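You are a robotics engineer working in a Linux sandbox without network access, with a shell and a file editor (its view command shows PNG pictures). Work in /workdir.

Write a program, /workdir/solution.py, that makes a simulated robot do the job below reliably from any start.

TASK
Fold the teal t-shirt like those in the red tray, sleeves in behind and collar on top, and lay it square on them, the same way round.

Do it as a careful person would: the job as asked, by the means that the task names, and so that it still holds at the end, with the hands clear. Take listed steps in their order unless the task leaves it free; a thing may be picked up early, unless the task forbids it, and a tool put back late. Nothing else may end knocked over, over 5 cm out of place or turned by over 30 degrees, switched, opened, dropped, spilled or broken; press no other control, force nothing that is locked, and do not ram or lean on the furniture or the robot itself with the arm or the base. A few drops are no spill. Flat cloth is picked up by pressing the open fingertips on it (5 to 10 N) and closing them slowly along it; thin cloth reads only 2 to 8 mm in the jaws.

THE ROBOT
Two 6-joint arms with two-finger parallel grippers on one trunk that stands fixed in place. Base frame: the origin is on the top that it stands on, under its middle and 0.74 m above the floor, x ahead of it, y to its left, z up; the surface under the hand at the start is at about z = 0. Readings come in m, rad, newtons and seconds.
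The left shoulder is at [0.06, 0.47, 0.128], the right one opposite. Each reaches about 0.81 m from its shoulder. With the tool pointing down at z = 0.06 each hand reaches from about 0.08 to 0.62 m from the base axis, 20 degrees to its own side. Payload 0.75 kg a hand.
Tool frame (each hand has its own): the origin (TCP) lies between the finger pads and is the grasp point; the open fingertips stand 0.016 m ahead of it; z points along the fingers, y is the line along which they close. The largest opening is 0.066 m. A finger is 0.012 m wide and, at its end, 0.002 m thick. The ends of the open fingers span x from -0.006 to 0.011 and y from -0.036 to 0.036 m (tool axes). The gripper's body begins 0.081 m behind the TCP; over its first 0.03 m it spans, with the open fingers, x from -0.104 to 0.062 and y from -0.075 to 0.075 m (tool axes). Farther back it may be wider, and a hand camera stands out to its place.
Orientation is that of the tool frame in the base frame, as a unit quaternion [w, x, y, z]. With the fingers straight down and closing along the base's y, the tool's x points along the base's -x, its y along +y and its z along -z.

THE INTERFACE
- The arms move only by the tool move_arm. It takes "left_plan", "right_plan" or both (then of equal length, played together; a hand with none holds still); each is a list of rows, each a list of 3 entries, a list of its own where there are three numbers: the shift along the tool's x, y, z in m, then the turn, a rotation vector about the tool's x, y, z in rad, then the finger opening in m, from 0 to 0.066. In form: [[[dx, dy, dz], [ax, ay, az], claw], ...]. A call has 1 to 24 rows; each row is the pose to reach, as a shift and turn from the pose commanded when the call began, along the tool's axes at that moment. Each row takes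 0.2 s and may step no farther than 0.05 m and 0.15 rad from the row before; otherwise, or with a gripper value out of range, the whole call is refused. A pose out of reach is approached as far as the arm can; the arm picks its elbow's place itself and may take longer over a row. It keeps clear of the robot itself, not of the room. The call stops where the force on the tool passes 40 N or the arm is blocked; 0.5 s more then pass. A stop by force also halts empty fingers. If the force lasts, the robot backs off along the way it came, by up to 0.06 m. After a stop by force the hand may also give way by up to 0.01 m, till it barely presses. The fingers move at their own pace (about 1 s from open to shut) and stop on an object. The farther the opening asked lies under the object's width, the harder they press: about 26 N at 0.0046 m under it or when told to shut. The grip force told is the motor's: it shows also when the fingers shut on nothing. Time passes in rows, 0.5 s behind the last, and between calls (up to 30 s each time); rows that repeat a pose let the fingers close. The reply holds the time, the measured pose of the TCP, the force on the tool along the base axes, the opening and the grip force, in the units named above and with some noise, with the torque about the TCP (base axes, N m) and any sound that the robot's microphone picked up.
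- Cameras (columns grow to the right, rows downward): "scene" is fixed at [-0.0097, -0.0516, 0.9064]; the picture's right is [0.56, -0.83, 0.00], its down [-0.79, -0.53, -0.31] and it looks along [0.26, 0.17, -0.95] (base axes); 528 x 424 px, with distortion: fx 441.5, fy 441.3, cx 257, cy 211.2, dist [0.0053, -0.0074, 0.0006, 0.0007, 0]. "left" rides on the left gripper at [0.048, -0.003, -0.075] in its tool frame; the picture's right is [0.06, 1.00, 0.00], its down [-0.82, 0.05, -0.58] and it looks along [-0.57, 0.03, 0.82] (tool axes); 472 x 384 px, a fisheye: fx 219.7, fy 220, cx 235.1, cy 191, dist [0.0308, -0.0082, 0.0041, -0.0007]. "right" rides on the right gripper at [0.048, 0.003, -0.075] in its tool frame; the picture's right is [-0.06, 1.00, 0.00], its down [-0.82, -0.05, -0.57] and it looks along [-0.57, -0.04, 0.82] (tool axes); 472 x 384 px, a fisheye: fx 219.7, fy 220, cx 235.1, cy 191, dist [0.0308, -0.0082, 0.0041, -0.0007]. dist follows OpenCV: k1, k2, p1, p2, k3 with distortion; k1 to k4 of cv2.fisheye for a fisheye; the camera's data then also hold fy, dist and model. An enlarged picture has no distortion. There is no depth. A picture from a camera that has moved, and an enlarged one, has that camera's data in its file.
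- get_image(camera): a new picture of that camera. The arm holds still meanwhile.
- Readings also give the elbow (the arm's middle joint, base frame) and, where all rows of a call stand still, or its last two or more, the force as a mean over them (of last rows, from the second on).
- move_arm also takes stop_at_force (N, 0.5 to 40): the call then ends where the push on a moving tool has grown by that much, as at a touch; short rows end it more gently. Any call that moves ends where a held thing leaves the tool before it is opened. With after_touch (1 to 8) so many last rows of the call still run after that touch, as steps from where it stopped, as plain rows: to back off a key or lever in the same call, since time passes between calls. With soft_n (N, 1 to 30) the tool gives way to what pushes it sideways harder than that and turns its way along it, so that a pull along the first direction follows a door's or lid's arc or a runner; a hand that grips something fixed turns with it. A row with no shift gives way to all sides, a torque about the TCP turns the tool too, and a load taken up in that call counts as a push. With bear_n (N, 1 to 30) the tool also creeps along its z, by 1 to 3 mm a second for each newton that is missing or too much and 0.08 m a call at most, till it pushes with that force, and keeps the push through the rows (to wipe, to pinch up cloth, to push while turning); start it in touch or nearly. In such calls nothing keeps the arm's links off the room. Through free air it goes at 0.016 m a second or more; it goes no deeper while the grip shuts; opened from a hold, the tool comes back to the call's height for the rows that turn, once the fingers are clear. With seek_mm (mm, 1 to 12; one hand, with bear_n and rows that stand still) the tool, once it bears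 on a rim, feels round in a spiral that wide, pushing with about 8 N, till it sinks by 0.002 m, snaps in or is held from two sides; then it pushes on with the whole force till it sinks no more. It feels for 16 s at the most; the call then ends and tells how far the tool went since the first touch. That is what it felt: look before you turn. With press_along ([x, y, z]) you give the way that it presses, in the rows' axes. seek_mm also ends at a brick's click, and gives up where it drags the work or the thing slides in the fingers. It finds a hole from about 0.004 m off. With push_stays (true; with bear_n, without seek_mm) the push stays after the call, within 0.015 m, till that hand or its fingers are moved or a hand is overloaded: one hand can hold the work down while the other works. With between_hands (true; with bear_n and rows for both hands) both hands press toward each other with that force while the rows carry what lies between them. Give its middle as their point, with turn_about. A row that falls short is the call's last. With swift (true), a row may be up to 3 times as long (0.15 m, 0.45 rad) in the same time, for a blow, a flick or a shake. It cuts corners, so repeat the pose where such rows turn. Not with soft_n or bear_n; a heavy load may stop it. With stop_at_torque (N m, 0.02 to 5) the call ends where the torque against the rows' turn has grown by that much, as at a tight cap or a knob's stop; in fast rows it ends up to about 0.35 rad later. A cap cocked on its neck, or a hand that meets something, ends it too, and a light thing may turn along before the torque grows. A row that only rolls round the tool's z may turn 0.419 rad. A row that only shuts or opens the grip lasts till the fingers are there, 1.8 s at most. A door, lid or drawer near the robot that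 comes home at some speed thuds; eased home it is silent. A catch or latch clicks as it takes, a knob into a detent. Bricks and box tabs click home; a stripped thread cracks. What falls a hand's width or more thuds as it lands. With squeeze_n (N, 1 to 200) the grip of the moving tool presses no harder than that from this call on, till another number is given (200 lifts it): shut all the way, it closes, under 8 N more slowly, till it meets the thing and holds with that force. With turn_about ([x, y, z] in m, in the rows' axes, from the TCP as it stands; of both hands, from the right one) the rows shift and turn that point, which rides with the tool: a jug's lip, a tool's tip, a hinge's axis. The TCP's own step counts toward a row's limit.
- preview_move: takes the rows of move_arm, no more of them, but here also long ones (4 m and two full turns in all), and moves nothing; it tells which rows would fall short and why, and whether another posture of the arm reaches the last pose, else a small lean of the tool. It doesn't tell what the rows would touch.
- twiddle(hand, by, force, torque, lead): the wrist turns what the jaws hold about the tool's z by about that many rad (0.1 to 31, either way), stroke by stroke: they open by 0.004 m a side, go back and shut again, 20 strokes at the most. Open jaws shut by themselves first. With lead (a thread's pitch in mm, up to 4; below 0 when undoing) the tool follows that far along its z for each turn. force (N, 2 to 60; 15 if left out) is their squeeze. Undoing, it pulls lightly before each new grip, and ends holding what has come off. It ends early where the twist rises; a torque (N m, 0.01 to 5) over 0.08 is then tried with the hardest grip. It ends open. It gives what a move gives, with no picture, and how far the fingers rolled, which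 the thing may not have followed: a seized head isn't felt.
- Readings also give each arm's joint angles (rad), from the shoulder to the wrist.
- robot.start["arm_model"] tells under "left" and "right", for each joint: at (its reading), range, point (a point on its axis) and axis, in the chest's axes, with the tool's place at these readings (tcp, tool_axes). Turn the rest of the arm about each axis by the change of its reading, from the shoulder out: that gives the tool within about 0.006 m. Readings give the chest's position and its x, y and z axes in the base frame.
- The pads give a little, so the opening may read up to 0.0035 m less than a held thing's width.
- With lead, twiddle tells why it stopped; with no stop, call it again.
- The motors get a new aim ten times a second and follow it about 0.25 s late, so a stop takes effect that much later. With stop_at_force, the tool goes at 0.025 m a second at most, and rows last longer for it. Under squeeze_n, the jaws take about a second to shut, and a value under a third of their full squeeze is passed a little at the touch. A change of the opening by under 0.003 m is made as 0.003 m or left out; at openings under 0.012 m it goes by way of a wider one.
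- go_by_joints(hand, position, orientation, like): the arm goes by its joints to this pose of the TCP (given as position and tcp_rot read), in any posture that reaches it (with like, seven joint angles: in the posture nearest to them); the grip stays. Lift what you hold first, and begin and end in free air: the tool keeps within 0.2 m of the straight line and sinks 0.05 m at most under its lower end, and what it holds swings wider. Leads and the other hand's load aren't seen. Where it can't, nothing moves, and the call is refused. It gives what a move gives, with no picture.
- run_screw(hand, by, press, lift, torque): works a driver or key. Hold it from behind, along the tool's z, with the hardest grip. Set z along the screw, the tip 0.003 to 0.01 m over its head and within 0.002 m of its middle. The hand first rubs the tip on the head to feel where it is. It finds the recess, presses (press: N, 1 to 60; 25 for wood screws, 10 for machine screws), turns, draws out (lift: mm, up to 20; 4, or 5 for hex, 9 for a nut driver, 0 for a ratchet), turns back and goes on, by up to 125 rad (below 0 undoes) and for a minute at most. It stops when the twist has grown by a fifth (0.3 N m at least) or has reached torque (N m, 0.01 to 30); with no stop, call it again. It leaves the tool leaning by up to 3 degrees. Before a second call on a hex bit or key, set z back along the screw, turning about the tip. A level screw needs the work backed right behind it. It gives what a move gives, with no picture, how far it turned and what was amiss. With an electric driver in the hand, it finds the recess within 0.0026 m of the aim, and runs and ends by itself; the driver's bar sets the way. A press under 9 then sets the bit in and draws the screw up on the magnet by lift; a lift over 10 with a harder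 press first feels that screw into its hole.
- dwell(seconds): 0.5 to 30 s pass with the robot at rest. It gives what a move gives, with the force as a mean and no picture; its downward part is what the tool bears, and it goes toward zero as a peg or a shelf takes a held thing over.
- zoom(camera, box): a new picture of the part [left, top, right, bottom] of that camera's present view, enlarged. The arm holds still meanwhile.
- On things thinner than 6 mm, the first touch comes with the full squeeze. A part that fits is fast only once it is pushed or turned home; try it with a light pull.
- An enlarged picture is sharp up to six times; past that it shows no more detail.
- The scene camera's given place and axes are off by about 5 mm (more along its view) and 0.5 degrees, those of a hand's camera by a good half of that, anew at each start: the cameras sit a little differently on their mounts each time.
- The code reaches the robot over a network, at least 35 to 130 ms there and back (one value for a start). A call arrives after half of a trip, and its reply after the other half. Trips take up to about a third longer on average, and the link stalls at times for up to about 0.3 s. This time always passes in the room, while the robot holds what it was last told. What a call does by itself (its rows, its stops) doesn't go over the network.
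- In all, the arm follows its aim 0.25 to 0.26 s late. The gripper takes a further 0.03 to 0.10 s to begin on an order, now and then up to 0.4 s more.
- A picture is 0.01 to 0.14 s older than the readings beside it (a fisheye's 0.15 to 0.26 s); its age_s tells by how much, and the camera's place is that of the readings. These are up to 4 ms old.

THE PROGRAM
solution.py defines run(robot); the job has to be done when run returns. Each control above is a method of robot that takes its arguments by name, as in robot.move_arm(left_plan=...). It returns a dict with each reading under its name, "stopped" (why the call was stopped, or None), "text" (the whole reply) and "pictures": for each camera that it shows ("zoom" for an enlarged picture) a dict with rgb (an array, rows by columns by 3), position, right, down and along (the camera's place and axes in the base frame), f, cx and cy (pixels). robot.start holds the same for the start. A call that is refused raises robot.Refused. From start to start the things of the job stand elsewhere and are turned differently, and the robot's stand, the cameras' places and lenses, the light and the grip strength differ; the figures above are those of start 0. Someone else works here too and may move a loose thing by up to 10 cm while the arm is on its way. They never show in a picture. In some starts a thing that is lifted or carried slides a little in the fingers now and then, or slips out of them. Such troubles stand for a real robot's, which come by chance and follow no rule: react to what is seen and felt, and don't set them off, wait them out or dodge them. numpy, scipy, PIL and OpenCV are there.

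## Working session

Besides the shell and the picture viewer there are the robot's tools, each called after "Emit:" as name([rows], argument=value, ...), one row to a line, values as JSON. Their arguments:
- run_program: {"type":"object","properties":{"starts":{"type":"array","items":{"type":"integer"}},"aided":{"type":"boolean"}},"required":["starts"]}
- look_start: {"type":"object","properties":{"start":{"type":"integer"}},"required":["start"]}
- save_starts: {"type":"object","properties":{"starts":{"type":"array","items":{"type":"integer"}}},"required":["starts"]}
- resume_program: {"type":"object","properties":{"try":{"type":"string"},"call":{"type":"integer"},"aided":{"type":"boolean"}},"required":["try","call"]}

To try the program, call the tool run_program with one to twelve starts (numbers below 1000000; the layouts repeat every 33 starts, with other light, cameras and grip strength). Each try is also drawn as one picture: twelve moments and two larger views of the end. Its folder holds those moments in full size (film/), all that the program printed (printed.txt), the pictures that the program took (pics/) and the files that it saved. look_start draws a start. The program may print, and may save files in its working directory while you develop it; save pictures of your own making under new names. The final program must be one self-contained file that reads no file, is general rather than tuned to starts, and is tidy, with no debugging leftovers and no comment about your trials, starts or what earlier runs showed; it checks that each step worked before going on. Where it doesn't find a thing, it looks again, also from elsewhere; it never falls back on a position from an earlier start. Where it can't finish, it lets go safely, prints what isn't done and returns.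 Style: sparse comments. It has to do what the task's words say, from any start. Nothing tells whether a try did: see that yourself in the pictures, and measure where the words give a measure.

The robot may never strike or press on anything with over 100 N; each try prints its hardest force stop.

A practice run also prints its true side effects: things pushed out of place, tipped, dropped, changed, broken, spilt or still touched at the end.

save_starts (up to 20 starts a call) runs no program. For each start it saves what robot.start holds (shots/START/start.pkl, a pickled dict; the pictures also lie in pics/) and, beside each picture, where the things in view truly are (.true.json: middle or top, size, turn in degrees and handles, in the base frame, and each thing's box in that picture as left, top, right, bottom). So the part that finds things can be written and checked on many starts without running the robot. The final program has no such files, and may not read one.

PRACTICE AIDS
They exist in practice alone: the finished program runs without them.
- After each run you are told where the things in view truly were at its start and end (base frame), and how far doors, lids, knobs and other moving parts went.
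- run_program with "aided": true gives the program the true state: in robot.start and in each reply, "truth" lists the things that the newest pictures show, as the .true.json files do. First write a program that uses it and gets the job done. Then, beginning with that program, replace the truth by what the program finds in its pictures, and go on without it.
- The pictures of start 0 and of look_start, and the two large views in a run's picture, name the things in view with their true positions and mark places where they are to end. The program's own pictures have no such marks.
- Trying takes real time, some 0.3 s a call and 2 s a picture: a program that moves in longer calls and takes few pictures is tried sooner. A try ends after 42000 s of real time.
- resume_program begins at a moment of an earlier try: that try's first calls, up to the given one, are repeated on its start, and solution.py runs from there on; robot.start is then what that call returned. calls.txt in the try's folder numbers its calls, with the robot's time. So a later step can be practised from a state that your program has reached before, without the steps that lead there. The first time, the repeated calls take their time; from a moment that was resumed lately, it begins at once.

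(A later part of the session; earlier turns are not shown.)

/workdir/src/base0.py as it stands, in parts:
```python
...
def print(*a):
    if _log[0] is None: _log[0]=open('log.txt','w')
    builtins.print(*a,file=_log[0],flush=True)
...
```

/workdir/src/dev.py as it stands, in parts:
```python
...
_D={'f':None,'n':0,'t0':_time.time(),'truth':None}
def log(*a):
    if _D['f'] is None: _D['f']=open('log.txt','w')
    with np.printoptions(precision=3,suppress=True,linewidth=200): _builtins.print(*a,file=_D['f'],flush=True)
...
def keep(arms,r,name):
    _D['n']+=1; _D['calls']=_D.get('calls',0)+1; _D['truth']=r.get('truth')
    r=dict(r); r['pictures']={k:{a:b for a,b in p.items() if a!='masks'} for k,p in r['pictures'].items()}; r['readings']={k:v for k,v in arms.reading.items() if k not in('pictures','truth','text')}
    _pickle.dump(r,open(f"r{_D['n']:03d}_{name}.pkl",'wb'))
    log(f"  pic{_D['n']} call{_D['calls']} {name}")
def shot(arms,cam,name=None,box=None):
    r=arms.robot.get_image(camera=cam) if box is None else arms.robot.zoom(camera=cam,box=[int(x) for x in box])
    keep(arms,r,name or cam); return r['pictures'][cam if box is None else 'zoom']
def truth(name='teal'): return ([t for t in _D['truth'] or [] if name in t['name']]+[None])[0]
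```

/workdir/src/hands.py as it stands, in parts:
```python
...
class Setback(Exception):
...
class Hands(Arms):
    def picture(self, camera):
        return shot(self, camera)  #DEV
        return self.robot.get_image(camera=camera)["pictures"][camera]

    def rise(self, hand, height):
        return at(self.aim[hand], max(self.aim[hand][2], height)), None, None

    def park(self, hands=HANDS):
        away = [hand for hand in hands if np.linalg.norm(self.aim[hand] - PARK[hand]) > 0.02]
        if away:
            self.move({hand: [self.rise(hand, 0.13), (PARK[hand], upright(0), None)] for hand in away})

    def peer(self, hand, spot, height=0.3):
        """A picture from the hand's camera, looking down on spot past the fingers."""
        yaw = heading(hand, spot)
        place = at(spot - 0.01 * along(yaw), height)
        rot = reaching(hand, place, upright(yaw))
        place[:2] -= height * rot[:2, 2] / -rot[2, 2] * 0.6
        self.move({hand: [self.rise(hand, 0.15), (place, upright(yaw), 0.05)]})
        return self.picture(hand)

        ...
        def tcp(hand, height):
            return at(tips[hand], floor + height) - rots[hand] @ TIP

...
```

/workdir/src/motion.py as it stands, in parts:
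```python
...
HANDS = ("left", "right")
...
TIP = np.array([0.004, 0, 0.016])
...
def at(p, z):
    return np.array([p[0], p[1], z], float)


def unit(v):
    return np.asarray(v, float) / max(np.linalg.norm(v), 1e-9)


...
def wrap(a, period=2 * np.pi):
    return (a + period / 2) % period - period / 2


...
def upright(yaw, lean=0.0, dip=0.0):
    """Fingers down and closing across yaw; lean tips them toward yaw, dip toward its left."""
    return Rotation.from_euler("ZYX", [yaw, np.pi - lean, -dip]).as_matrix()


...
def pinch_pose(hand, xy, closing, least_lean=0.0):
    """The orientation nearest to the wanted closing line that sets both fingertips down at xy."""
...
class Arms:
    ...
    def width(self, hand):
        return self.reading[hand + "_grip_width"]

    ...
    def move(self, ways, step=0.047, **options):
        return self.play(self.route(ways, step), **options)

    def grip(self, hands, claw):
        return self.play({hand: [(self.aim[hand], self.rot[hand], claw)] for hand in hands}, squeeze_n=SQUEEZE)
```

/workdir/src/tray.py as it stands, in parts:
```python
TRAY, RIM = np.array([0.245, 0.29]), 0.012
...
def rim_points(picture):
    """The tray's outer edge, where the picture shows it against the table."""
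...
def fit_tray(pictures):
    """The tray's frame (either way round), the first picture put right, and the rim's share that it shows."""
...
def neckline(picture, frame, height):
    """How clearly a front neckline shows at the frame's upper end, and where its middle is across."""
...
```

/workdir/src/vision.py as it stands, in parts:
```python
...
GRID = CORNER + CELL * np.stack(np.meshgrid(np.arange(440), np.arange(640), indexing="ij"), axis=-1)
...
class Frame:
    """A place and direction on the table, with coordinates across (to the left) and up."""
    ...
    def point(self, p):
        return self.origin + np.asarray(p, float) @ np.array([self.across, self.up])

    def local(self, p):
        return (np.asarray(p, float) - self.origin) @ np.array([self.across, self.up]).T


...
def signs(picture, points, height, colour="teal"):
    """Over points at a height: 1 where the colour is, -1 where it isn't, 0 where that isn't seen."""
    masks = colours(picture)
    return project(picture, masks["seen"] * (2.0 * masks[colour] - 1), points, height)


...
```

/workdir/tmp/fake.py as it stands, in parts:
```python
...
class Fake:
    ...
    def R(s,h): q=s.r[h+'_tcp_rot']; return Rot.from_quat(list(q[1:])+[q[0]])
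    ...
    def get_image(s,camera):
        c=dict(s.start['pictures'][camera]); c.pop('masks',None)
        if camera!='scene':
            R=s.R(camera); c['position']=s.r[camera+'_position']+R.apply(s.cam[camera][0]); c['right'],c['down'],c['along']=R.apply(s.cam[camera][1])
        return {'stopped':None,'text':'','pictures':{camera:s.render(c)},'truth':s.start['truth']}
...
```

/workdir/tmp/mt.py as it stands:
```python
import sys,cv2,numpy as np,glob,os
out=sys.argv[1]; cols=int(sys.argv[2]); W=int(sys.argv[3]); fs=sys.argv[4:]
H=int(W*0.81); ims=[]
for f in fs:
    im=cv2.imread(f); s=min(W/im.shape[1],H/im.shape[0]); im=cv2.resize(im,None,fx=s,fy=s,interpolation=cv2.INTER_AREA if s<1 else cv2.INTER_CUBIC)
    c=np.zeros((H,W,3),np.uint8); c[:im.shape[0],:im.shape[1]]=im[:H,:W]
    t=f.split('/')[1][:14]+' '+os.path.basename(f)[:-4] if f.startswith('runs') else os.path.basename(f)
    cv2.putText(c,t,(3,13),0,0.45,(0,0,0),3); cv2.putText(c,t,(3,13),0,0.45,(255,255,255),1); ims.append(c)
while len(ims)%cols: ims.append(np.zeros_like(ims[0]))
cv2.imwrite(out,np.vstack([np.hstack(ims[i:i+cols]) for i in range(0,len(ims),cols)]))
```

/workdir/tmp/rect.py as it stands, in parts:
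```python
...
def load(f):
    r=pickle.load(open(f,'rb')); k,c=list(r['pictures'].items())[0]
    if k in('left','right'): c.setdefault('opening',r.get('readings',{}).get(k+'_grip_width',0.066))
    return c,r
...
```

View /workdir/tmp/v.png

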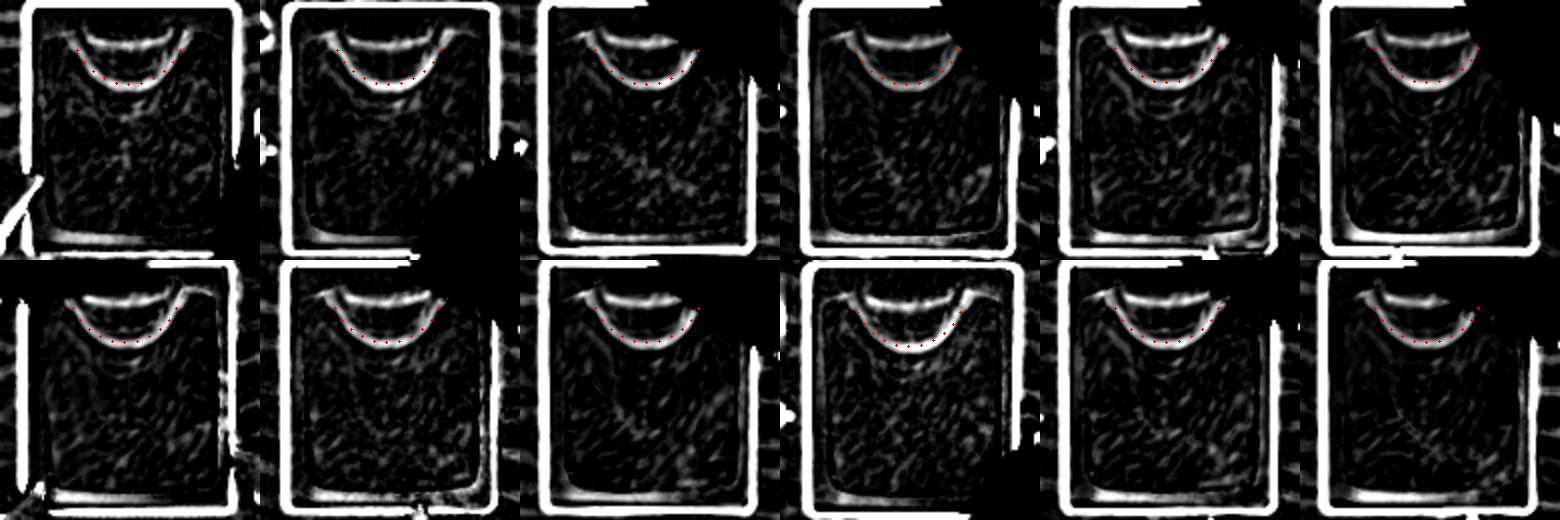

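```bash
cd /workdir
python3 - <<'E'
s=open('src/hands.py').read()
s=s.replace('''        return shot(self, camera)  #DEV
        return self.robot.get_image(camera=camera)["pictures"][camera]
''','''        reply = self.robot.get_image(camera=camera)
        picture = dict(reply["pictures"][camera])
        if camera in HANDS:
            picture["opening"] = self.width(camera)
        keep(self, dict(reply, pictures={camera: picture}), camera)  #DEV
        return picture
''')
s=s.replace("(place, upright(yaw), 0.05)]})","(place, upright(yaw), 0.066)]})")
open('src/hands.py','w').write(s)
E
cat > build.sh <<'E'
#!/bin/bash
cd /workdir; cat src/motion.py src/dev.py src/vision.py src/tray.py src/hands.py "$@" > solution.py
E
cat > exp/t1.py <<'E'


def find_tray(A, guess=None):
    A.park()
    scene = A.picture("scene")
    rim = rim_points(scene)
    spots = [(0.34, 0.3), (0.25, -0.25), (0.36, 0.0)]
    if len(rim) > 60:
        inside = GRID[(signs(scene, GRID, RIM, "yellow") > 0) | (signs(scene, GRID, RIM, "red") > 0)]
        spots.insert(0, inside[np.linalg.norm(inside - rim.mean(axis=0), axis=1) < 0.22].mean(axis=0))
    for spot in map(np.array, spots):
        for _ in range(3):
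            hand = "left" if spot[1] > 0 else "right"
            A.park([other for other in HANDS if other != hand])
            frame, picture, share = fit_tray([A.peer(hand, spot, 0.34), scene])
            if frame is None:
                break
            if share > 0.6:
                return frame, picture
            spot = frame.origin
    raise Setback("the red tray was not found")
def terr(fr):
    t=truth('tray'); y=truth('yellow'); log('  TRAY err',1000*(fr.origin-t['centre'][:2]),np.degrees(wrap(fr.turn-np.radians(t['yaw']+90))).round(1),t['centre'],t['yaw'],y['centre'],y['yaw'])
def run(robot):
    A=Hands(robot); T=robot.start['truth']; _D['truth']=T
    how='pinch' if int(round(T[0]['centre'][0]*1000))%2 else 'push'; log(how); print(how)
    fr,pic=find_tray(A); ends=[Frame(fr.origin,fr.turn+k*np.pi) for k in(0,1)]; sc=[neckline(pic,e,0.044)[0] for e in ends]; fr=ends[int(np.argmax(sc))]; log(sc); terr(fr)
    shift=np.array([0.31,fr.origin[1]-0.09])-fr.origin; h='left'
    if how=='pinch':
        p=fr.point((0.08*np.sign(fr.across@shift),0.142)); R=pinch_pose(h,p,fr.up); tcp=lambda q,z:at(q,z)-R@TIP
        A.move({h:[(tcp(p,0.1),R,0.04),(tcp(p,0.035),None,None)]}); A.picture(h)
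        A.move({h:[(tcp(p,0.012),None,None),(tcp(p,-0.002),None,None)]},step=0.015); A.picture(h)
        A.grip([h],0); A.picture(h)
        A.move({h:[(tcp(p,0.005),None,None),(tcp(p+shift,0.005),None,None)]},step=0.02); A.picture(h); A.grip([h],0.02)
        A.move({h:[A.rise(h,0.1)]}); f2,_=find_tray(A); terr(f2); f2=Frame(f2.origin,fr.turn+wrap(f2.turn-fr.turn,np.pi))
        q=f2.point(fr.local(p)); R0=R; R=pinch_pose(h,q,f2.up)
        A.move({h:[(tcp(q,0.1),R,0.04),(tcp(q,0.035),None,None)]})
        A.move({h:[(tcp(q,0.012),None,None),(tcp(q,-0.002),None,None)]},step=0.015); A.grip([h],0)
        A.move({h:[(tcp(q,0.005),None,None),(at(p,0.005)-R0@TIP,R0,None)]},step=0.02); A.grip([h],0.02)
    else:
        f2=fr
        for d in(shift,None):
            d=fr.origin-f2.origin if d is None else d
            c=f2.point(-np.sign(f2.local(f2.origin+d))*TRAY/2); n=unit(f2.origin-c); R=pinch_pose(h,c,[-n[1],n[0]]); tcp=lambda q,z:at(q,z)-R@TIP
            A.move({h:[(tcp(c-0.02*n,0.1),R,0.066),(tcp(c-0.02*n,0.03),None,None)]})
            A.move({h:[(tcp(c-0.02*n,0.0),None,None),(tcp(c+0.022*n,0.002),None,None),(tcp(c+0.022*n+d,0.002),None,None)]},step=0.02); A.picture(h)
            A.move({h:[(tcp(c+d,0.01),None,None),(tcp(c+d,0.1),None,None)]}); f2,_=find_tray(A); terr(f2)
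        return
    A.move({h:[A.rise(h,0.1)]}); terr(find_tray(A)[0])
E
./build.sh exp/t1.py; python3 - <<'E'
import json
for n in range(33):
    T=json.load(open(f'/workdir/shots/{n}/pics/000_scene.true.json'))['things']; t=[t for t in T if 'tray' in t['name']]
    print(n,T[0]['centre'][:2],int(round(T[0]['centre'][0]*1000))%2,t[0]['centre'][:2] if t else None,t[0]['yaw'] if t else None)
E
python3 tmp/fake.py 23 28 8 20 31 26; grep -h TRAY /tmp/fk/23/log.txt
```

```text
0 [0.205, 0.037] 1 [0.16, -0.234] -98.0
1 [0.224, -0.034] 0 [0.333, 0.276] 93.0
2 [0.281, -0.073] 1 [0.316, 0.333] 80.0
3 [0.356, -0.089] 0 [0.354, 0.288] 107.0
4 [0.323, -0.081] 1 [0.393, 0.218] 93.0
5 [0.417, -0.047] 1 [0.362, 0.263] 96.0
6 [0.416, 0.083] 0 [0.367, 0.327] 104.0
7 [0.22, 0.065] 0 [0.186, -0.215] -78.0
8 [0.415, 0.014] 1 [0.413, 0.307] 92.0
9 [0.257, -0.011] 1 [0.358, 0.31] 93.0
10 [0.356, -0.061] 0 [0.418, 0.265] 84.0
11 [0.376, -0.08] 0 [0.338, 0.266] 85.0
12 [0.357, -0.087] 1 [0.411, 0.231] 94.0
13 [0.326, -0.056] 0 [0.424, 0.279] 75.0
14 [0.303, 0.013] 1 [0.384, 0.352] 83.0
15 [0.225, 0.056] 1 [0.182, -0.217] -79.0
16 [0.374, -0.125] 0 [0.394, 0.199] 87.0
17 [0.306, -0.056] 0 [0.321, 0.3] 86.0
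18 [0.285, 0.036] 1 [0.341, 0.333] 85.0
19 [0.293, -0.123] 1 [0.367, 0.286] 100.0
20 [0.332, -0.044] 0 [0.418, 0.297] 115.0
21 [0.22, -0.035] 0 [0.355, 0.318] 96.0
22 [0.366, -0.098] 0 [0.36, 0.235] 100.0
23 [0.351, 0.033] 1 [0.341, 0.392] 109.0
24 [0.298, -0.092] 0 [0.356, 0.231] 68.0
25 [0.323, -0.047] 1 [0.416, 0.248] 85.0
26 [0.283, -0.013] 1 [0.312, 0.328] 118.0
27 [0.32, -0.018] 0 [0.28, 0.251] 94.0
28 [0.324, 0.049] 0 [0.426, 0.372] 66.0
29 [0.348, -0.016] 0 [0.378, 0.358] 97.0
30 [0.269, 0.011] 1 [0.355, 0.325] 119.0
31 [0.434, -0.06] 0 [0.411, 0.331] 102.0
32 [0.29, 0.013] 0 [0.317, 0.286] 74.0
pinch
23 ok 38 short: [] 0
push
28 ok 23 short: [] 0
pinch
8 ok 37 short: [] 0
push
20 ok 26 short: [] 0
push
31 ok 27 short: [] 0
pinch
26 ok 34 short: [] 0
  TRAY err [-3.255  1.635] -179.0 [0.341, 0.392, 0.007] 109.0 [0.337, 0.394, 0.035] 110.0
  TRAY err [-3.255  1.635] -179.0 [0.341, 0.392, 0.007] 109.0 [0.337, 0.394, 0.035] 110.0
  TRAY err [-3.255  1.635] -179.0 [0.341, 0.392, 0.007] 109.0 [0.337, 0.394, 0.035] 110.0
```

Emit:
run_program(starts=[23,28,8,20,31,26], aided=true)

```text
start 23: the program ran to its end; ended at 40 s after 28 calls; force stops 0; side effects: none; picture: runs/012_start23/film.png
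truly, at the start (base frame, m): teal t-shirt middle [0.351, 0.033, 0.032], its own corners (two of the hem, then the upper outer ends) [[0.429, 0.014, 0.001], [0.357, 0.027, 0.001], [0.333, 0.142, 0.001], [0.382, -0.057, 0.001]], the middle of its top edge [0.278, 0.079, 0.005], 21% lying open; folded yellow t-shirt middle [0.337, 0.394, 0.035], turned 110.0 degrees; folded white t-shirt middle [0.339, 0.389, 0.014], turned 108.0 degrees; red linen tray middle [0.341, 0.392, 0.007], turned 109.0 degrees
truly, at the end (base frame, m): teal t-shirt middle [0.351, 0.033, 0.032], its own corners (two of the hem, then the upper outer ends) [[0.429, 0.014, 0.001], [0.357, 0.027, 0.001], [0.333, 0.142, 0.001], [0.382, -0.057, 0.001]], the middle of its top edge [0.278, 0.079, 0.005], 21% lying open; folded yellow t-shirt middle [0.349, 0.374, 0.035], turned 107.0 degrees; folded white t-shirt middle [0.35, 0.367, 0.014], turned 104.0 degrees; red linen tray middle [0.353, 0.371, 0.007], turned 105.0 degrees
pinch

start 28: the program ran to its end; ended at 26 s after 20 calls; force stops 0; side effects: none; picture: runs/012_start28/film.png
truly, at the start (base frame, m): teal t-shirt middle [0.324, 0.049, 0.032], its own corners (two of the hem, then the upper outer ends) [[0.398, 0.077, 0.001], [0.331, 0.048, 0.001], [0.248, 0.129, 0.001], [0.399, -0.008, 0.001]], the middle of its top edge [0.237, 0.046, 0.005], 21% lying open; folded yellow t-shirt middle [0.425, 0.376, 0.035], turned 67.0 degrees; folded white t-shirt middle [0.427, 0.367, 0.014], turned 65.0 degrees; red linen tray middle [0.426, 0.372, 0.007], turned 66.0 degrees
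truly, at the end (base frame, m): teal t-shirt middle [0.324, 0.049, 0.032], its own corners (two of the hem, then the upper outer ends) [[0.398, 0.077, 0.001], [0.331, 0.048, 0.001], [0.248, 0.129, 0.001], [0.399, -0.008, 0.001]], the middle of its top edge [0.237, 0.046, 0.005], 21% lying open; folded yellow t-shirt middle [0.424, 0.355, 0.035], turned 52.0 degrees; folded white t-shirt middle [0.426, 0.347, 0.014], turned 49.0 degrees; red linen tray middle [0.424, 0.35, 0.007], turned 51.0 degrees
push

start 8: the program ran to its end; ended at 42 s after 28 calls; force stops 0; side effects: none; picture: runs/012_start8/film.png
truly, at the start (base frame, m): teal t-shirt middle [0.415, 0.014, 0.032], its own corners (two of the hem, then the upper outer ends) [[0.486, 0.05, 0.001], [0.423, 0.014, 0.001], [0.331, 0.085, 0.001], [0.496, -0.035, 0.001]], the middle of its top edge [0.329, 0.002, 0.005], 20% lying open; folded yellow t-shirt middle [0.41, 0.31, 0.035], turned 93.0 degrees; folded white t-shirt middle [0.41, 0.305, 0.014], turned 91.0 degrees; red linen tray middle [0.413, 0.307, 0.007], turned 92.0 degrees
truly, at the end (base frame, m): teal t-shirt middle [0.415, 0.014, 0.032], its own corners (two of the hem, then the upper outer ends) [[0.486, 0.05, 0.001], [0.423, 0.014, 0.001], [0.331, 0.085, 0.001], [0.496, -0.035, 0.001]], the middle of its top edge [0.329, 0.002, 0.005], 20% lying open; folded yellow t-shirt middle [0.42, 0.292, 0.035], turned 87.0 degrees; folded white t-shirt middle [0.422, 0.292, 0.014], turned 85.0 degrees; red linen tray middle [0.422, 0.289, 0.007], turned 86.0 degrees
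pinch

start 20: the program ran to its end; ended at 30 s after 20 calls; force stops 0; side effects: none; picture: runs/012_start20/film.png
truly, at the start (base frame, m): teal t-shirt middle [0.332, -0.044, 0.032], its own corners (two of the hem, then the upper outer ends) [[0.411, -0.039, 0.001], [0.339, -0.048, 0.001], [0.282, 0.054, 0.001], [0.388, -0.121, 0.001]], the middle of its top edge [0.248, -0.023, 0.005], 21% lying open; folded yellow t-shirt middle [0.414, 0.298, 0.035], turned 117.0 degrees; folded white t-shirt middle [0.418, 0.299, 0.014], turned 114.0 degrees; red linen tray middle [0.418, 0.297, 0.007], turned 115.0 degrees
truly, at the end (base frame, m): teal t-shirt middle [0.407, 0.048, 0.023], its own corners (two of the hem, then the upper outer ends) [[0.483, 0.043, 0.001], [0.412, 0.061, 0.001], [0.336, 0.107, 0.001], [0.469, -0.048, 0.001]], the middle of its top edge [0.288, 0.043, 0.002], 27% lying open; folded yellow t-shirt middle [0.39, 0.292, 0.035], turned 130.0 degrees; folded white t-shirt middle [0.395, 0.294, 0.014], turned 128.0 degrees; red linen tray middle [0.394, 0.291, 0.007], turned 129.0 degrees
push

start 31: the program ran to its end; ended at 30 s after 20 calls; force stops 0; side effects: none; picture: runs/012_start31/film.png
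truly, at the start (base frame, m): teal t-shirt middle [0.434, -0.06, 0.032], its own corners (two of the hem, then the upper outer ends) [[0.513, -0.053, 0.001], [0.441, -0.064, 0.001], [0.381, 0.036, 0.001], [0.492, -0.135, 0.001]], the middle of its top edge [0.35, -0.041, 0.005], 21% lying open; folded yellow t-shirt middle [0.408, 0.333, 0.035], turned 104.0 degrees; folded white t-shirt middle [0.409, 0.324, 0.014], turned 101.0 degrees; red linen tray middle [0.411, 0.331, 0.007], turned 102.0 degrees
truly, at the end (base frame, m): teal t-shirt middle [0.434, -0.06, 0.032], its own corners (two of the hem, then the upper outer ends) [[0.513, -0.053, 0.001], [0.441, -0.064, 0.001], [0.381, 0.036, 0.001], [0.492, -0.135, 0.001]], the middle of its top edge [0.35, -0.041, 0.005], 21% lying open; folded yellow t-shirt middle [0.404, 0.332, 0.035], turned 107.0 degrees; folded white t-shirt middle [0.406, 0.324, 0.014], turned 104.0 degrees; red linen tray middle [0.408, 0.33, 0.007], turned 105.0 degrees
push

start 26: the program ran to its end; ended at 35 s after 28 calls; force stops 0; side effects: none; picture: runs/012_start26/film.png
truly, at the start (base frame, m): teal t-shirt middle [0.283, -0.013, 0.032], its own corners (two of the hem, then the upper outer ends) [[0.361, -0.026, 0.001], [0.289, -0.018, 0.001], [0.256, 0.094, 0.001], [0.32, -0.1, 0.001]], the middle of its top edge [0.206, 0.027, 0.005], 21% lying open; folded yellow t-shirt middle [0.308, 0.33, 0.035], turned 119.0 degrees; folded white t-shirt middle [0.312, 0.331, 0.014], turned 116.0 degrees; red linen tray middle [0.312, 0.328, 0.007], turned 118.0 degrees
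truly, at the end (base frame, m): teal t-shirt middle [0.283, -0.014, 0.032], its own corners (two of the hem, then the upper outer ends) [[0.361, -0.026, 0.001], [0.289, -0.019, 0.001], [0.251, 0.078, 0.001], [0.32, -0.1, 0.001]], the middle of its top edge [0.206, 0.027, 0.005], 20% lying open; folded yellow t-shirt middle [0.296, 0.328, 0.035], turned 119.0 degrees; folded white t-shirt middle [0.3, 0.33, 0.014], turned 116.0 degrees; red linen tray middle [0.3, 0.327, 0.007], turned 118.0 degrees
pinch
```

```bash
cd /workdir; for n in 23 8 26; do cut -c1-200 runs/012_start$n/log.txt | grep -v pic; done; for n in 28 20 31; do grep -h "TRAY" runs/012_start$n/log.txt; done; grep mv runs/012_start20/log.txt | cut -c1-150; rm -f tmp/v.png; python3 tmp/mt.py tmp/v.png 4 460 runs/012_start23/pics/*left.png runs/012_start20/pics/*left.png
```

```text
pinch
  mv1 t=2.6 w=7 n=10  | l [0.25, 0.478, 0.201] e[1, -2, 1] r0 F[3, 0, 2] g65.9/0 | r [0.247, -0.52, 0.2] e[-3, 0, 0] r1 F[0, 0, 3] g65.9/0
  mv3 t=4.4 w=12 n=5  | l [0.326, 0.337, 0.338] e[-2, 1, -2] r1 F[-3, 2, -4] g65.9/0
  tray [0.343 0.383] 18.6 [ 0.216 -0.119  0.501 -0.65   0.626 -0.667 -0.901 -0.99  -0.506  0.65  -0.626  0.074] [392, 161] 0.81
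[np.float32(0.007693996), np.float32(0.08636169)]
  TRAY err [ 2.304 -9.195] -0.4 [0.341, 0.392, 0.007] 109.0 [0.337, 0.394, 0.035] 110.0
  mv5 t=6.8 w=20 n=7  | l [0.238, 0.256, 0.056] e[2, -2, 5] r1 F[0, -1, 1] g40.0/0
  mv7 t=8.0 w=26 n=3  | l [0.238, 0.256, 0.02] e[2, -2, 7] r1 F[-2, 2, 15] g39.7/0
  mv9 t=13.6 w=63 n=1  | l [0.242, 0.257, 0.02] e[7, -1, 6] r1 F[1, 2, 11] g24.6/13
  mv11 t=15.4 w=77 n=6  | l [0.205, 0.171, 0.022] e[3, 3, 1] r1 F[-1, 5, 1] g4.3/14
  mv13 t=17.3 w=87 n=1  | l [0.205, 0.171, 0.022] e[3, 3, 1] r1 F[2, -2, 0] g20.3/0
  mv14 t=18.2 w=90 n=2  | l [0.203, 0.172, 0.092] e[1, 4, -8] r1 F[0, 0, -3] g20.3/0
  mv15 t=20.8 w=98 n=10  | l [0.248, 0.48, 0.198] e[-3, 0, -2] r1 F[-2, 0, -2] g20.3/0
  mv17 t=22.8 w=107 n=6  | l [0.314, 0.301, 0.338] e[-1, 1, -2] r0 F[-4, 2, -4] g65.6/0
  tray [0.312 0.318] 15.4 [ 0.42  -0.096  0.349 -0.788  0.332  0.165 -0.519 -0.48  -0.355  0.788 -0.332 -0.634] [422, 227] 0.86
  TRAY err [-0.761 -3.511] 179.4 [0.313, 0.322, 0.007] 106.0 [0.309, 0.325, 0.035] 107.0
  mv19 t=25.4 w=117 n=8  | l [0.2, 0.199, 0.056] e[2, -1, 5] r1 F[0, -1, 2] g40.5/0
  mv20 t=26.6 w=121 n=3  | l [0.2, 0.198, 0.021] e[2, -2, 7] r1 F[-2, 3, 18] g40.2/0
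  mv21 t=32.1 w=158 n=1  | l [0.205, 0.199, 0.021] e[7, -1, 7] r1 F[2, 2, 16] g25.1/14
  mv22 t=33.6 w=169 n=4  | l [0.234, 0.255, 0.021] e[-1, -3, 0] r1 F[2, -5, 0] g4.3/14
  mv23 t=34.9 w=176 n=1  | l [0.234, 0.255, 0.021] e[-1, -3, 0] r1 F[-1, 1, -1] g20.3/0
  mv24 t=35.9 w=179 n=2  | l [0.234, 0.259, 0.095] e[-1, 1, -5] r1 F[1, -1, -3] g20.3/0
  mv25 t=38.5 w=188 n=10  | l [0.248, 0.477, 0.196] e[-2, -3, -4] r1 F[2, 0, -3] g20.3/0
  mv27 t=40.3 w=195 n=5  | l [0.336, 0.327, 0.339] e[-3, 1, -1] r0 F[-3, 2, -3] g65.9/0
  tray [0.353 0.364] 14.8 [ 0.302 -0.135  0.439 -1.002  0.387 -0.162 -0.76  -0.565 -0.491  1.002 -0.387 -0.736] [402, 179] 0.82
  TRAY err [ 0.337 -6.634] 179.8 [0.353, 0.371, 0.007] 105.0 [0.349, 0.374, 0.035] 107.0
pinch
  mv1 t=2.4 w=8 n=9  | l [0.251, 0.476, 0.199] e[1, -4, -1] r1 F[3, 0, 2] g65.9/0 | r [0.249, -0.518, 0.2] e[-1, 2, 0] r1 F[2, -2, 1] g65.9/0
  mv3 t=4.4 w=15 n=6  | l [0.314, 0.283, 0.339] e[-3, 3, -1] r1 F[-3, 2, -4] g65.9/0
  tray [0.417 0.301] 1.8 [ 0.122 -0.124 -1.452 -0.146  0.26  -1.025  0.012 -0.045  0.307  0.146 -0.26   0.469] [427, 194] 0.88
[np.float32(0.010310785), np.float32(0.054640412)]
  TRAY err [ 3.613 -6.371] -0.2 [0.413, 0.307, 0.007] 92.0 [0.41, 0.31, 0.035] 93.0
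  mv5 t=7.0 w=24 n=8  | l [0.28, 0.211, 0.056] e[3, -2, 5] r1 F[0, -1, 2] g40.1/0
  mv7 t=8.2 w=30 n=3  | l [0.28, 0.211, 0.02] e[3, -1, 6] r1 F[-2, 2, 11] g39.5/0
  mv9 t=13.8 w=64 n=1  | l [0.283, 0.211, 0.02] e[6, -1, 6] r1 F[-2, 2, 8] g29.1/13
  mv11 t=16.5 w=106 n=8  | l [0.174, 0.126, 0.022] e[3, 3, 1] r1 F[1, 3, 3] g3.8/16
  mv13 t=17.5 w=123 n=1  | l [0.171, 0.124, 0.022] e[0, 2, 1] r1 F[-1, 3, 0] g19.8/0
  mv14 t=18.5 w=126 n=2  | l [0.171, 0.125, 0.091] e[0, 2, -9] r1 F[0, -2, -3] g19.8/0
  mv15 t=21.4 w=135 n=12  | l [0.246, 0.481, 0.197] e[-4, 1, -3] r1 F[-1, 0, -3] g19.8/0
  mv17 t=23.7 w=145 n=7  | l [0.291, 0.23, 0.339] e[0, 2, -1] r1 F[-3, 2, -4] g65.5/0
  tray [0.325 0.225] -2.5 [ 0.238 -0.228 -1.434 -0.292  0.177 -0.752  0.088 -0.063  0.258  0.292 -0.177  0.655] [401, 280] 0.82
  TRAY err [ 4.14  -4.584] 179.5 [0.321, 0.23, 0.007] 88.0 [0.319, 0.234, 0.035] 89.0
  mv19 t=26.5 w=156 n=7  | l [0.182, 0.148, 0.056] e[3, 0, 5] r1 F[0, 0, 2] g38.8/0
  mv20 t=27.7 w=161 n=3  | l [0.182, 0.146, 0.02] e[3, -2, 6] r1 F[0, 0, 8] g38.8/0
  mv21 t=33.2 w=207 n=1  | l [0.184, 0.145, 0.02] e[4, -3, 6] r1 F[0, 1, 7] g25.8/15
  mv22 t=35.2 w=269 n=7  | l [0.274, 0.208, 0.02] e[-4, -4, -1] r0 F[0, -1, 0] g4.0/15
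  mv23 t=36.1 w=273 n=1  | l [0.277, 0.211, 0.02] e[0, -1, -1] r0 F[-1, 0, -1] g19.9/0
  mv24 t=37.1 w=276 n=2  | l [0.276, 0.213, 0.094] e[-1, 1, -6] r1 F[0, 0, -3] g19.9/0
  mv25 t=40.1 w=286 n=12  | l [0.247, 0.48, 0.194] e[-3, 0, -6] r1 F[0, 0, -3] g19.9/0
  mv27 t=42.1 w=295 n=6  | l [0.321, 0.267, 0.337] e[-3, 2, -3] r1 F[-4, 2, -4] g65.9/0
  tray [0.424 0.282] -3.9 [ 0.14   0.016 -1.436 -0.097  0.346 -0.942 -0.044  0.044  0.348  0.097 -0.346  0.644] [419, 188] 0.85
  TRAY err [ 2.262 -7.227] -179.9 [0.422, 0.289, 0.007] 86.0 [0.42, 0.292, 0.035] 87.0
pinch
  mv1 t=2.4 w=6 n=9  | l [0.251, 0.478, 0.198] e[1, -2, -2] r1 F[3, 1, 0] g66.0/0 | r [0.248, -0.522, 0.198] e[-2, -2, -2] r1 F[2, 0, 1] g66.0/0
  mv3 t=4.3 w=12 n=5  | l [0.301, 0.324, 0.34] e[-4, 0, 0] r1 F[-2, 2, -4] g66.0/0
  tray [0.315 0.323] 27.9 [-1.203 -0.772 -0.322 -0.048 -0.687 -0.837  0.057 -0.15   0.285  0.048  0.688 -0.636] [358, 443] 0.72
[np.float32(0.005931338), np.float32(0.0689427)]
  TRAY err [ 2.706 -5.427] -0.1 [0.312, 0.328, 0.007] 118.0 [0.308, 0.33, 0.035] 119.0
  mv5 t=7.0 w=22 n=8  | l [0.229, 0.183, 0.053] e[1, 1, 2] r1 F[1, 0, 1] g39.9/0
  mv7 t=8.2 w=27 n=3  | l [0.23, 0.18, 0.02] e[2, -2, 6] r1 F[0, 2, 5] g39.9/0
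  mv9 t=11.5 w=49 n=1  | l [0.232, 0.18, 0.02] e[4, -2, 6] r2 F[1, 2, 7] g4.0/17
  mv11 t=13.2 w=74 n=5  | l [0.226, 0.098, 0.021] e[2, 6, 0] r1 F[-3, 4, -1] g4.0/17
  mv13 t=14.2 w=109 n=1  | l [0.225, 0.094, 0.023] e[1, 3, 2] r0 F[-2, 3, 0] g19.8/0
  mv14 t=15.2 w=135 n=2  | l [0.223, 0.097, 0.089] e[0, 5, -11] r1 F[0, 0, -3] g19.8/0
  mv15 t=17.9 w=144 n=10  | l [0.247, 0.481, 0.192] e[-3, 1, -8] r1 F[-1, 0, -3] g19.8/0
  mv17 t=19.9 w=153 n=6  | l [0.284, 0.249, 0.341] e[-2, 6, 1] r1 F[-3, 2, -3] g66.0/0
  tray [0.295 0.234] 29.5 [-1.445 -0.546  0.056 -0.272 -0.431 -1.825 -0.12  -0.029 -0.071  0.272  0.432 -0.713] [348, 412] 0.72
  TRAY err [ 4.245 -9.76 ] 179.5 [0.291, 0.244, 0.007] 120.0 [0.287, 0.245, 0.035] 121.0
  mv19 t=23.0 w=165 n=8  | l [0.218, 0.09, 0.056] e[5, -2, 5] r1 F[0, 0, 2] g38.9/0
  mv20 t=24.2 w=190 n=3  | l [0.217, 0.088, 0.02] e[4, -3, 6] r1 F[1, -2, 2] g38.9/0
  mv21 t=26.7 w=311 n=1  | l [0.22, 0.09, 0.02] e[7, -2, 6] r1 F[1, 1, 7] g4.0/15
  mv22 t=28.4 w=363 n=5  | l [0.229, 0.18, 0.02] e[1, -2, -1] r1 F[2, -6, -2] g4.0/15
  mv23 t=29.4 w=369 n=1  | l [0.23, 0.181, 0.02] e[1, -1, -1] r0 F[3, -3, -2] g19.8/0
  mv24 t=30.3 w=372 n=2  | l [0.228, 0.183, 0.095] e[-1, 1, -5] r1 F[1, -1, -2] g19.8/0
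  mv25 t=32.7 w=380 n=9  | l [0.249, 0.479, 0.194] e[-1, -1, -6] r1 F[0, 0, -3] g19.8/0
  mv27 t=34.5 w=387 n=5  | l [0.288, 0.325, 0.336] e[-5, 2, -4] r1 F[-2, 2, -3] g65.3/0
  tray [0.303 0.32 ] 27.7 [-1.119 -0.74   0.003  0.045 -0.587 -1.481  0.041 -0.289  0.261 -0.045  0.587 -0.893] [365, 456] 0.74
  TRAY err [ 3.1   -7.213] 179.7 [0.3, 0.327, 0.007] 118.0 [0.296, 0.328, 0.035] 119.0
  TRAY err [ 1.781 -2.331] -0.2 [0.426, 0.372, 0.007] 66.0 [0.425, 0.376, 0.035] 67.0
  TRAY err [ 0.825 -3.686] -0.9 [0.314, 0.31, 0.007] 57.0 [0.314, 0.314, 0.035] 58.0
  TRAY err [-2.072 -4.225] -1.1 [0.424, 0.35, 0.007] 51.0 [0.424, 0.355, 0.035] 52.0
  TRAY err [0.339 0.343] 0.6 [0.418, 0.297, 0.007] 115.0 [0.414, 0.298, 0.035] 117.0
  TRAY err [1.786 0.12 ] -179.9 [0.337, 0.19, 0.007] 123.0 [0.333, 0.192, 0.035] 124.0
  TRAY err [-0.202  2.372] -179.6 [0.394, 0.291, 0.007] 129.0 [0.39, 0.292, 0.035] 130.0
  TRAY err [ 7.294 -3.563] 0.3 [0.411, 0.331, 0.007] 102.0 [0.408, 0.333, 0.035] 104.0
  TRAY err [ 5.714 -3.   ] 179.6 [0.312, 0.247, 0.007] 103.0 [0.309, 0.25, 0.035] 104.0
  TRAY err [ 6.496 -3.79 ] -179.8 [0.408, 0.33, 0.007] 105.0 [0.404, 0.332, 0.035] 107.0
  mv1 t=2.2 w=6 n=8  | l [0.252, 0.478, 0.2] e[2, -2, 0] r1 F[3, 0, 1] g66.0/0 | r [0.251, -0.519, 0.199] e[1, 1, -1] r1 F[3, 0, 2] g66.0/0
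  mv3 t=4.5 w=13 n=7  | l [0.39, 0.281, 0.339] e[-3, 2, -1] r1 F[-4, 2, -5] g66.0/0
  mv5 t=8.4 w=26 n=14  | l [0.507, 0.489, 0.049] e[1, -3, 3] r1 F[1, 0, 1] g66.0/0
  mv6 t=11.3 w=57 n=11  | l [0.385, 0.369, 0.017] e[4, 5, -1] r1 F[8, 1, 0] g66.0/0
  mv8 t=12.6 w=101 n=3  | l [0.386, 0.382, 0.108] e[-4, -2, -8] r1 F[0, -2, -3] g66.0/0
  mv9 t=15.0 w=109 n=9  | l [0.251, 0.479, 0.199] e[1, -1, -1] r1 F[4, 1, 1] g66.0/0
  mv11 t=17.4 w=118 n=7  | l [0.326, 0.207, 0.34] e[-2, 4, 0] r0 F[-3, 4, -4] g66.0/0
  mv13 t=20.2 w=153 n=9  | l [0.279, -0.018, 0.054] e[1, -3, 8] r1 F[0, -2, 2] g66.0/0
  mv14 t=23.1 w=375 n=11  | l [0.363, 0.121, 0.023] e[-6, -12, 5] r1 F[2, -7, 7] g66.0/0
  mv16 t=24.4 w=434 n=3  | l [0.361, 0.114, 0.104] e[-2, 3, -12] r1 F[0, 0, -3] g66.0/0
  mv17 t=27.8 w=464 n=14  | l [0.251, 0.48, 0.198] e[1, 0, -2] r1 F[3, 0, 1] g66.0/0
  mv19 t=29.9 w=472 n=6  | l [0.373, 0.277, 0.339] e[-2, 3, -1] r1 F[-4, 2, -5] g66.0/0
```

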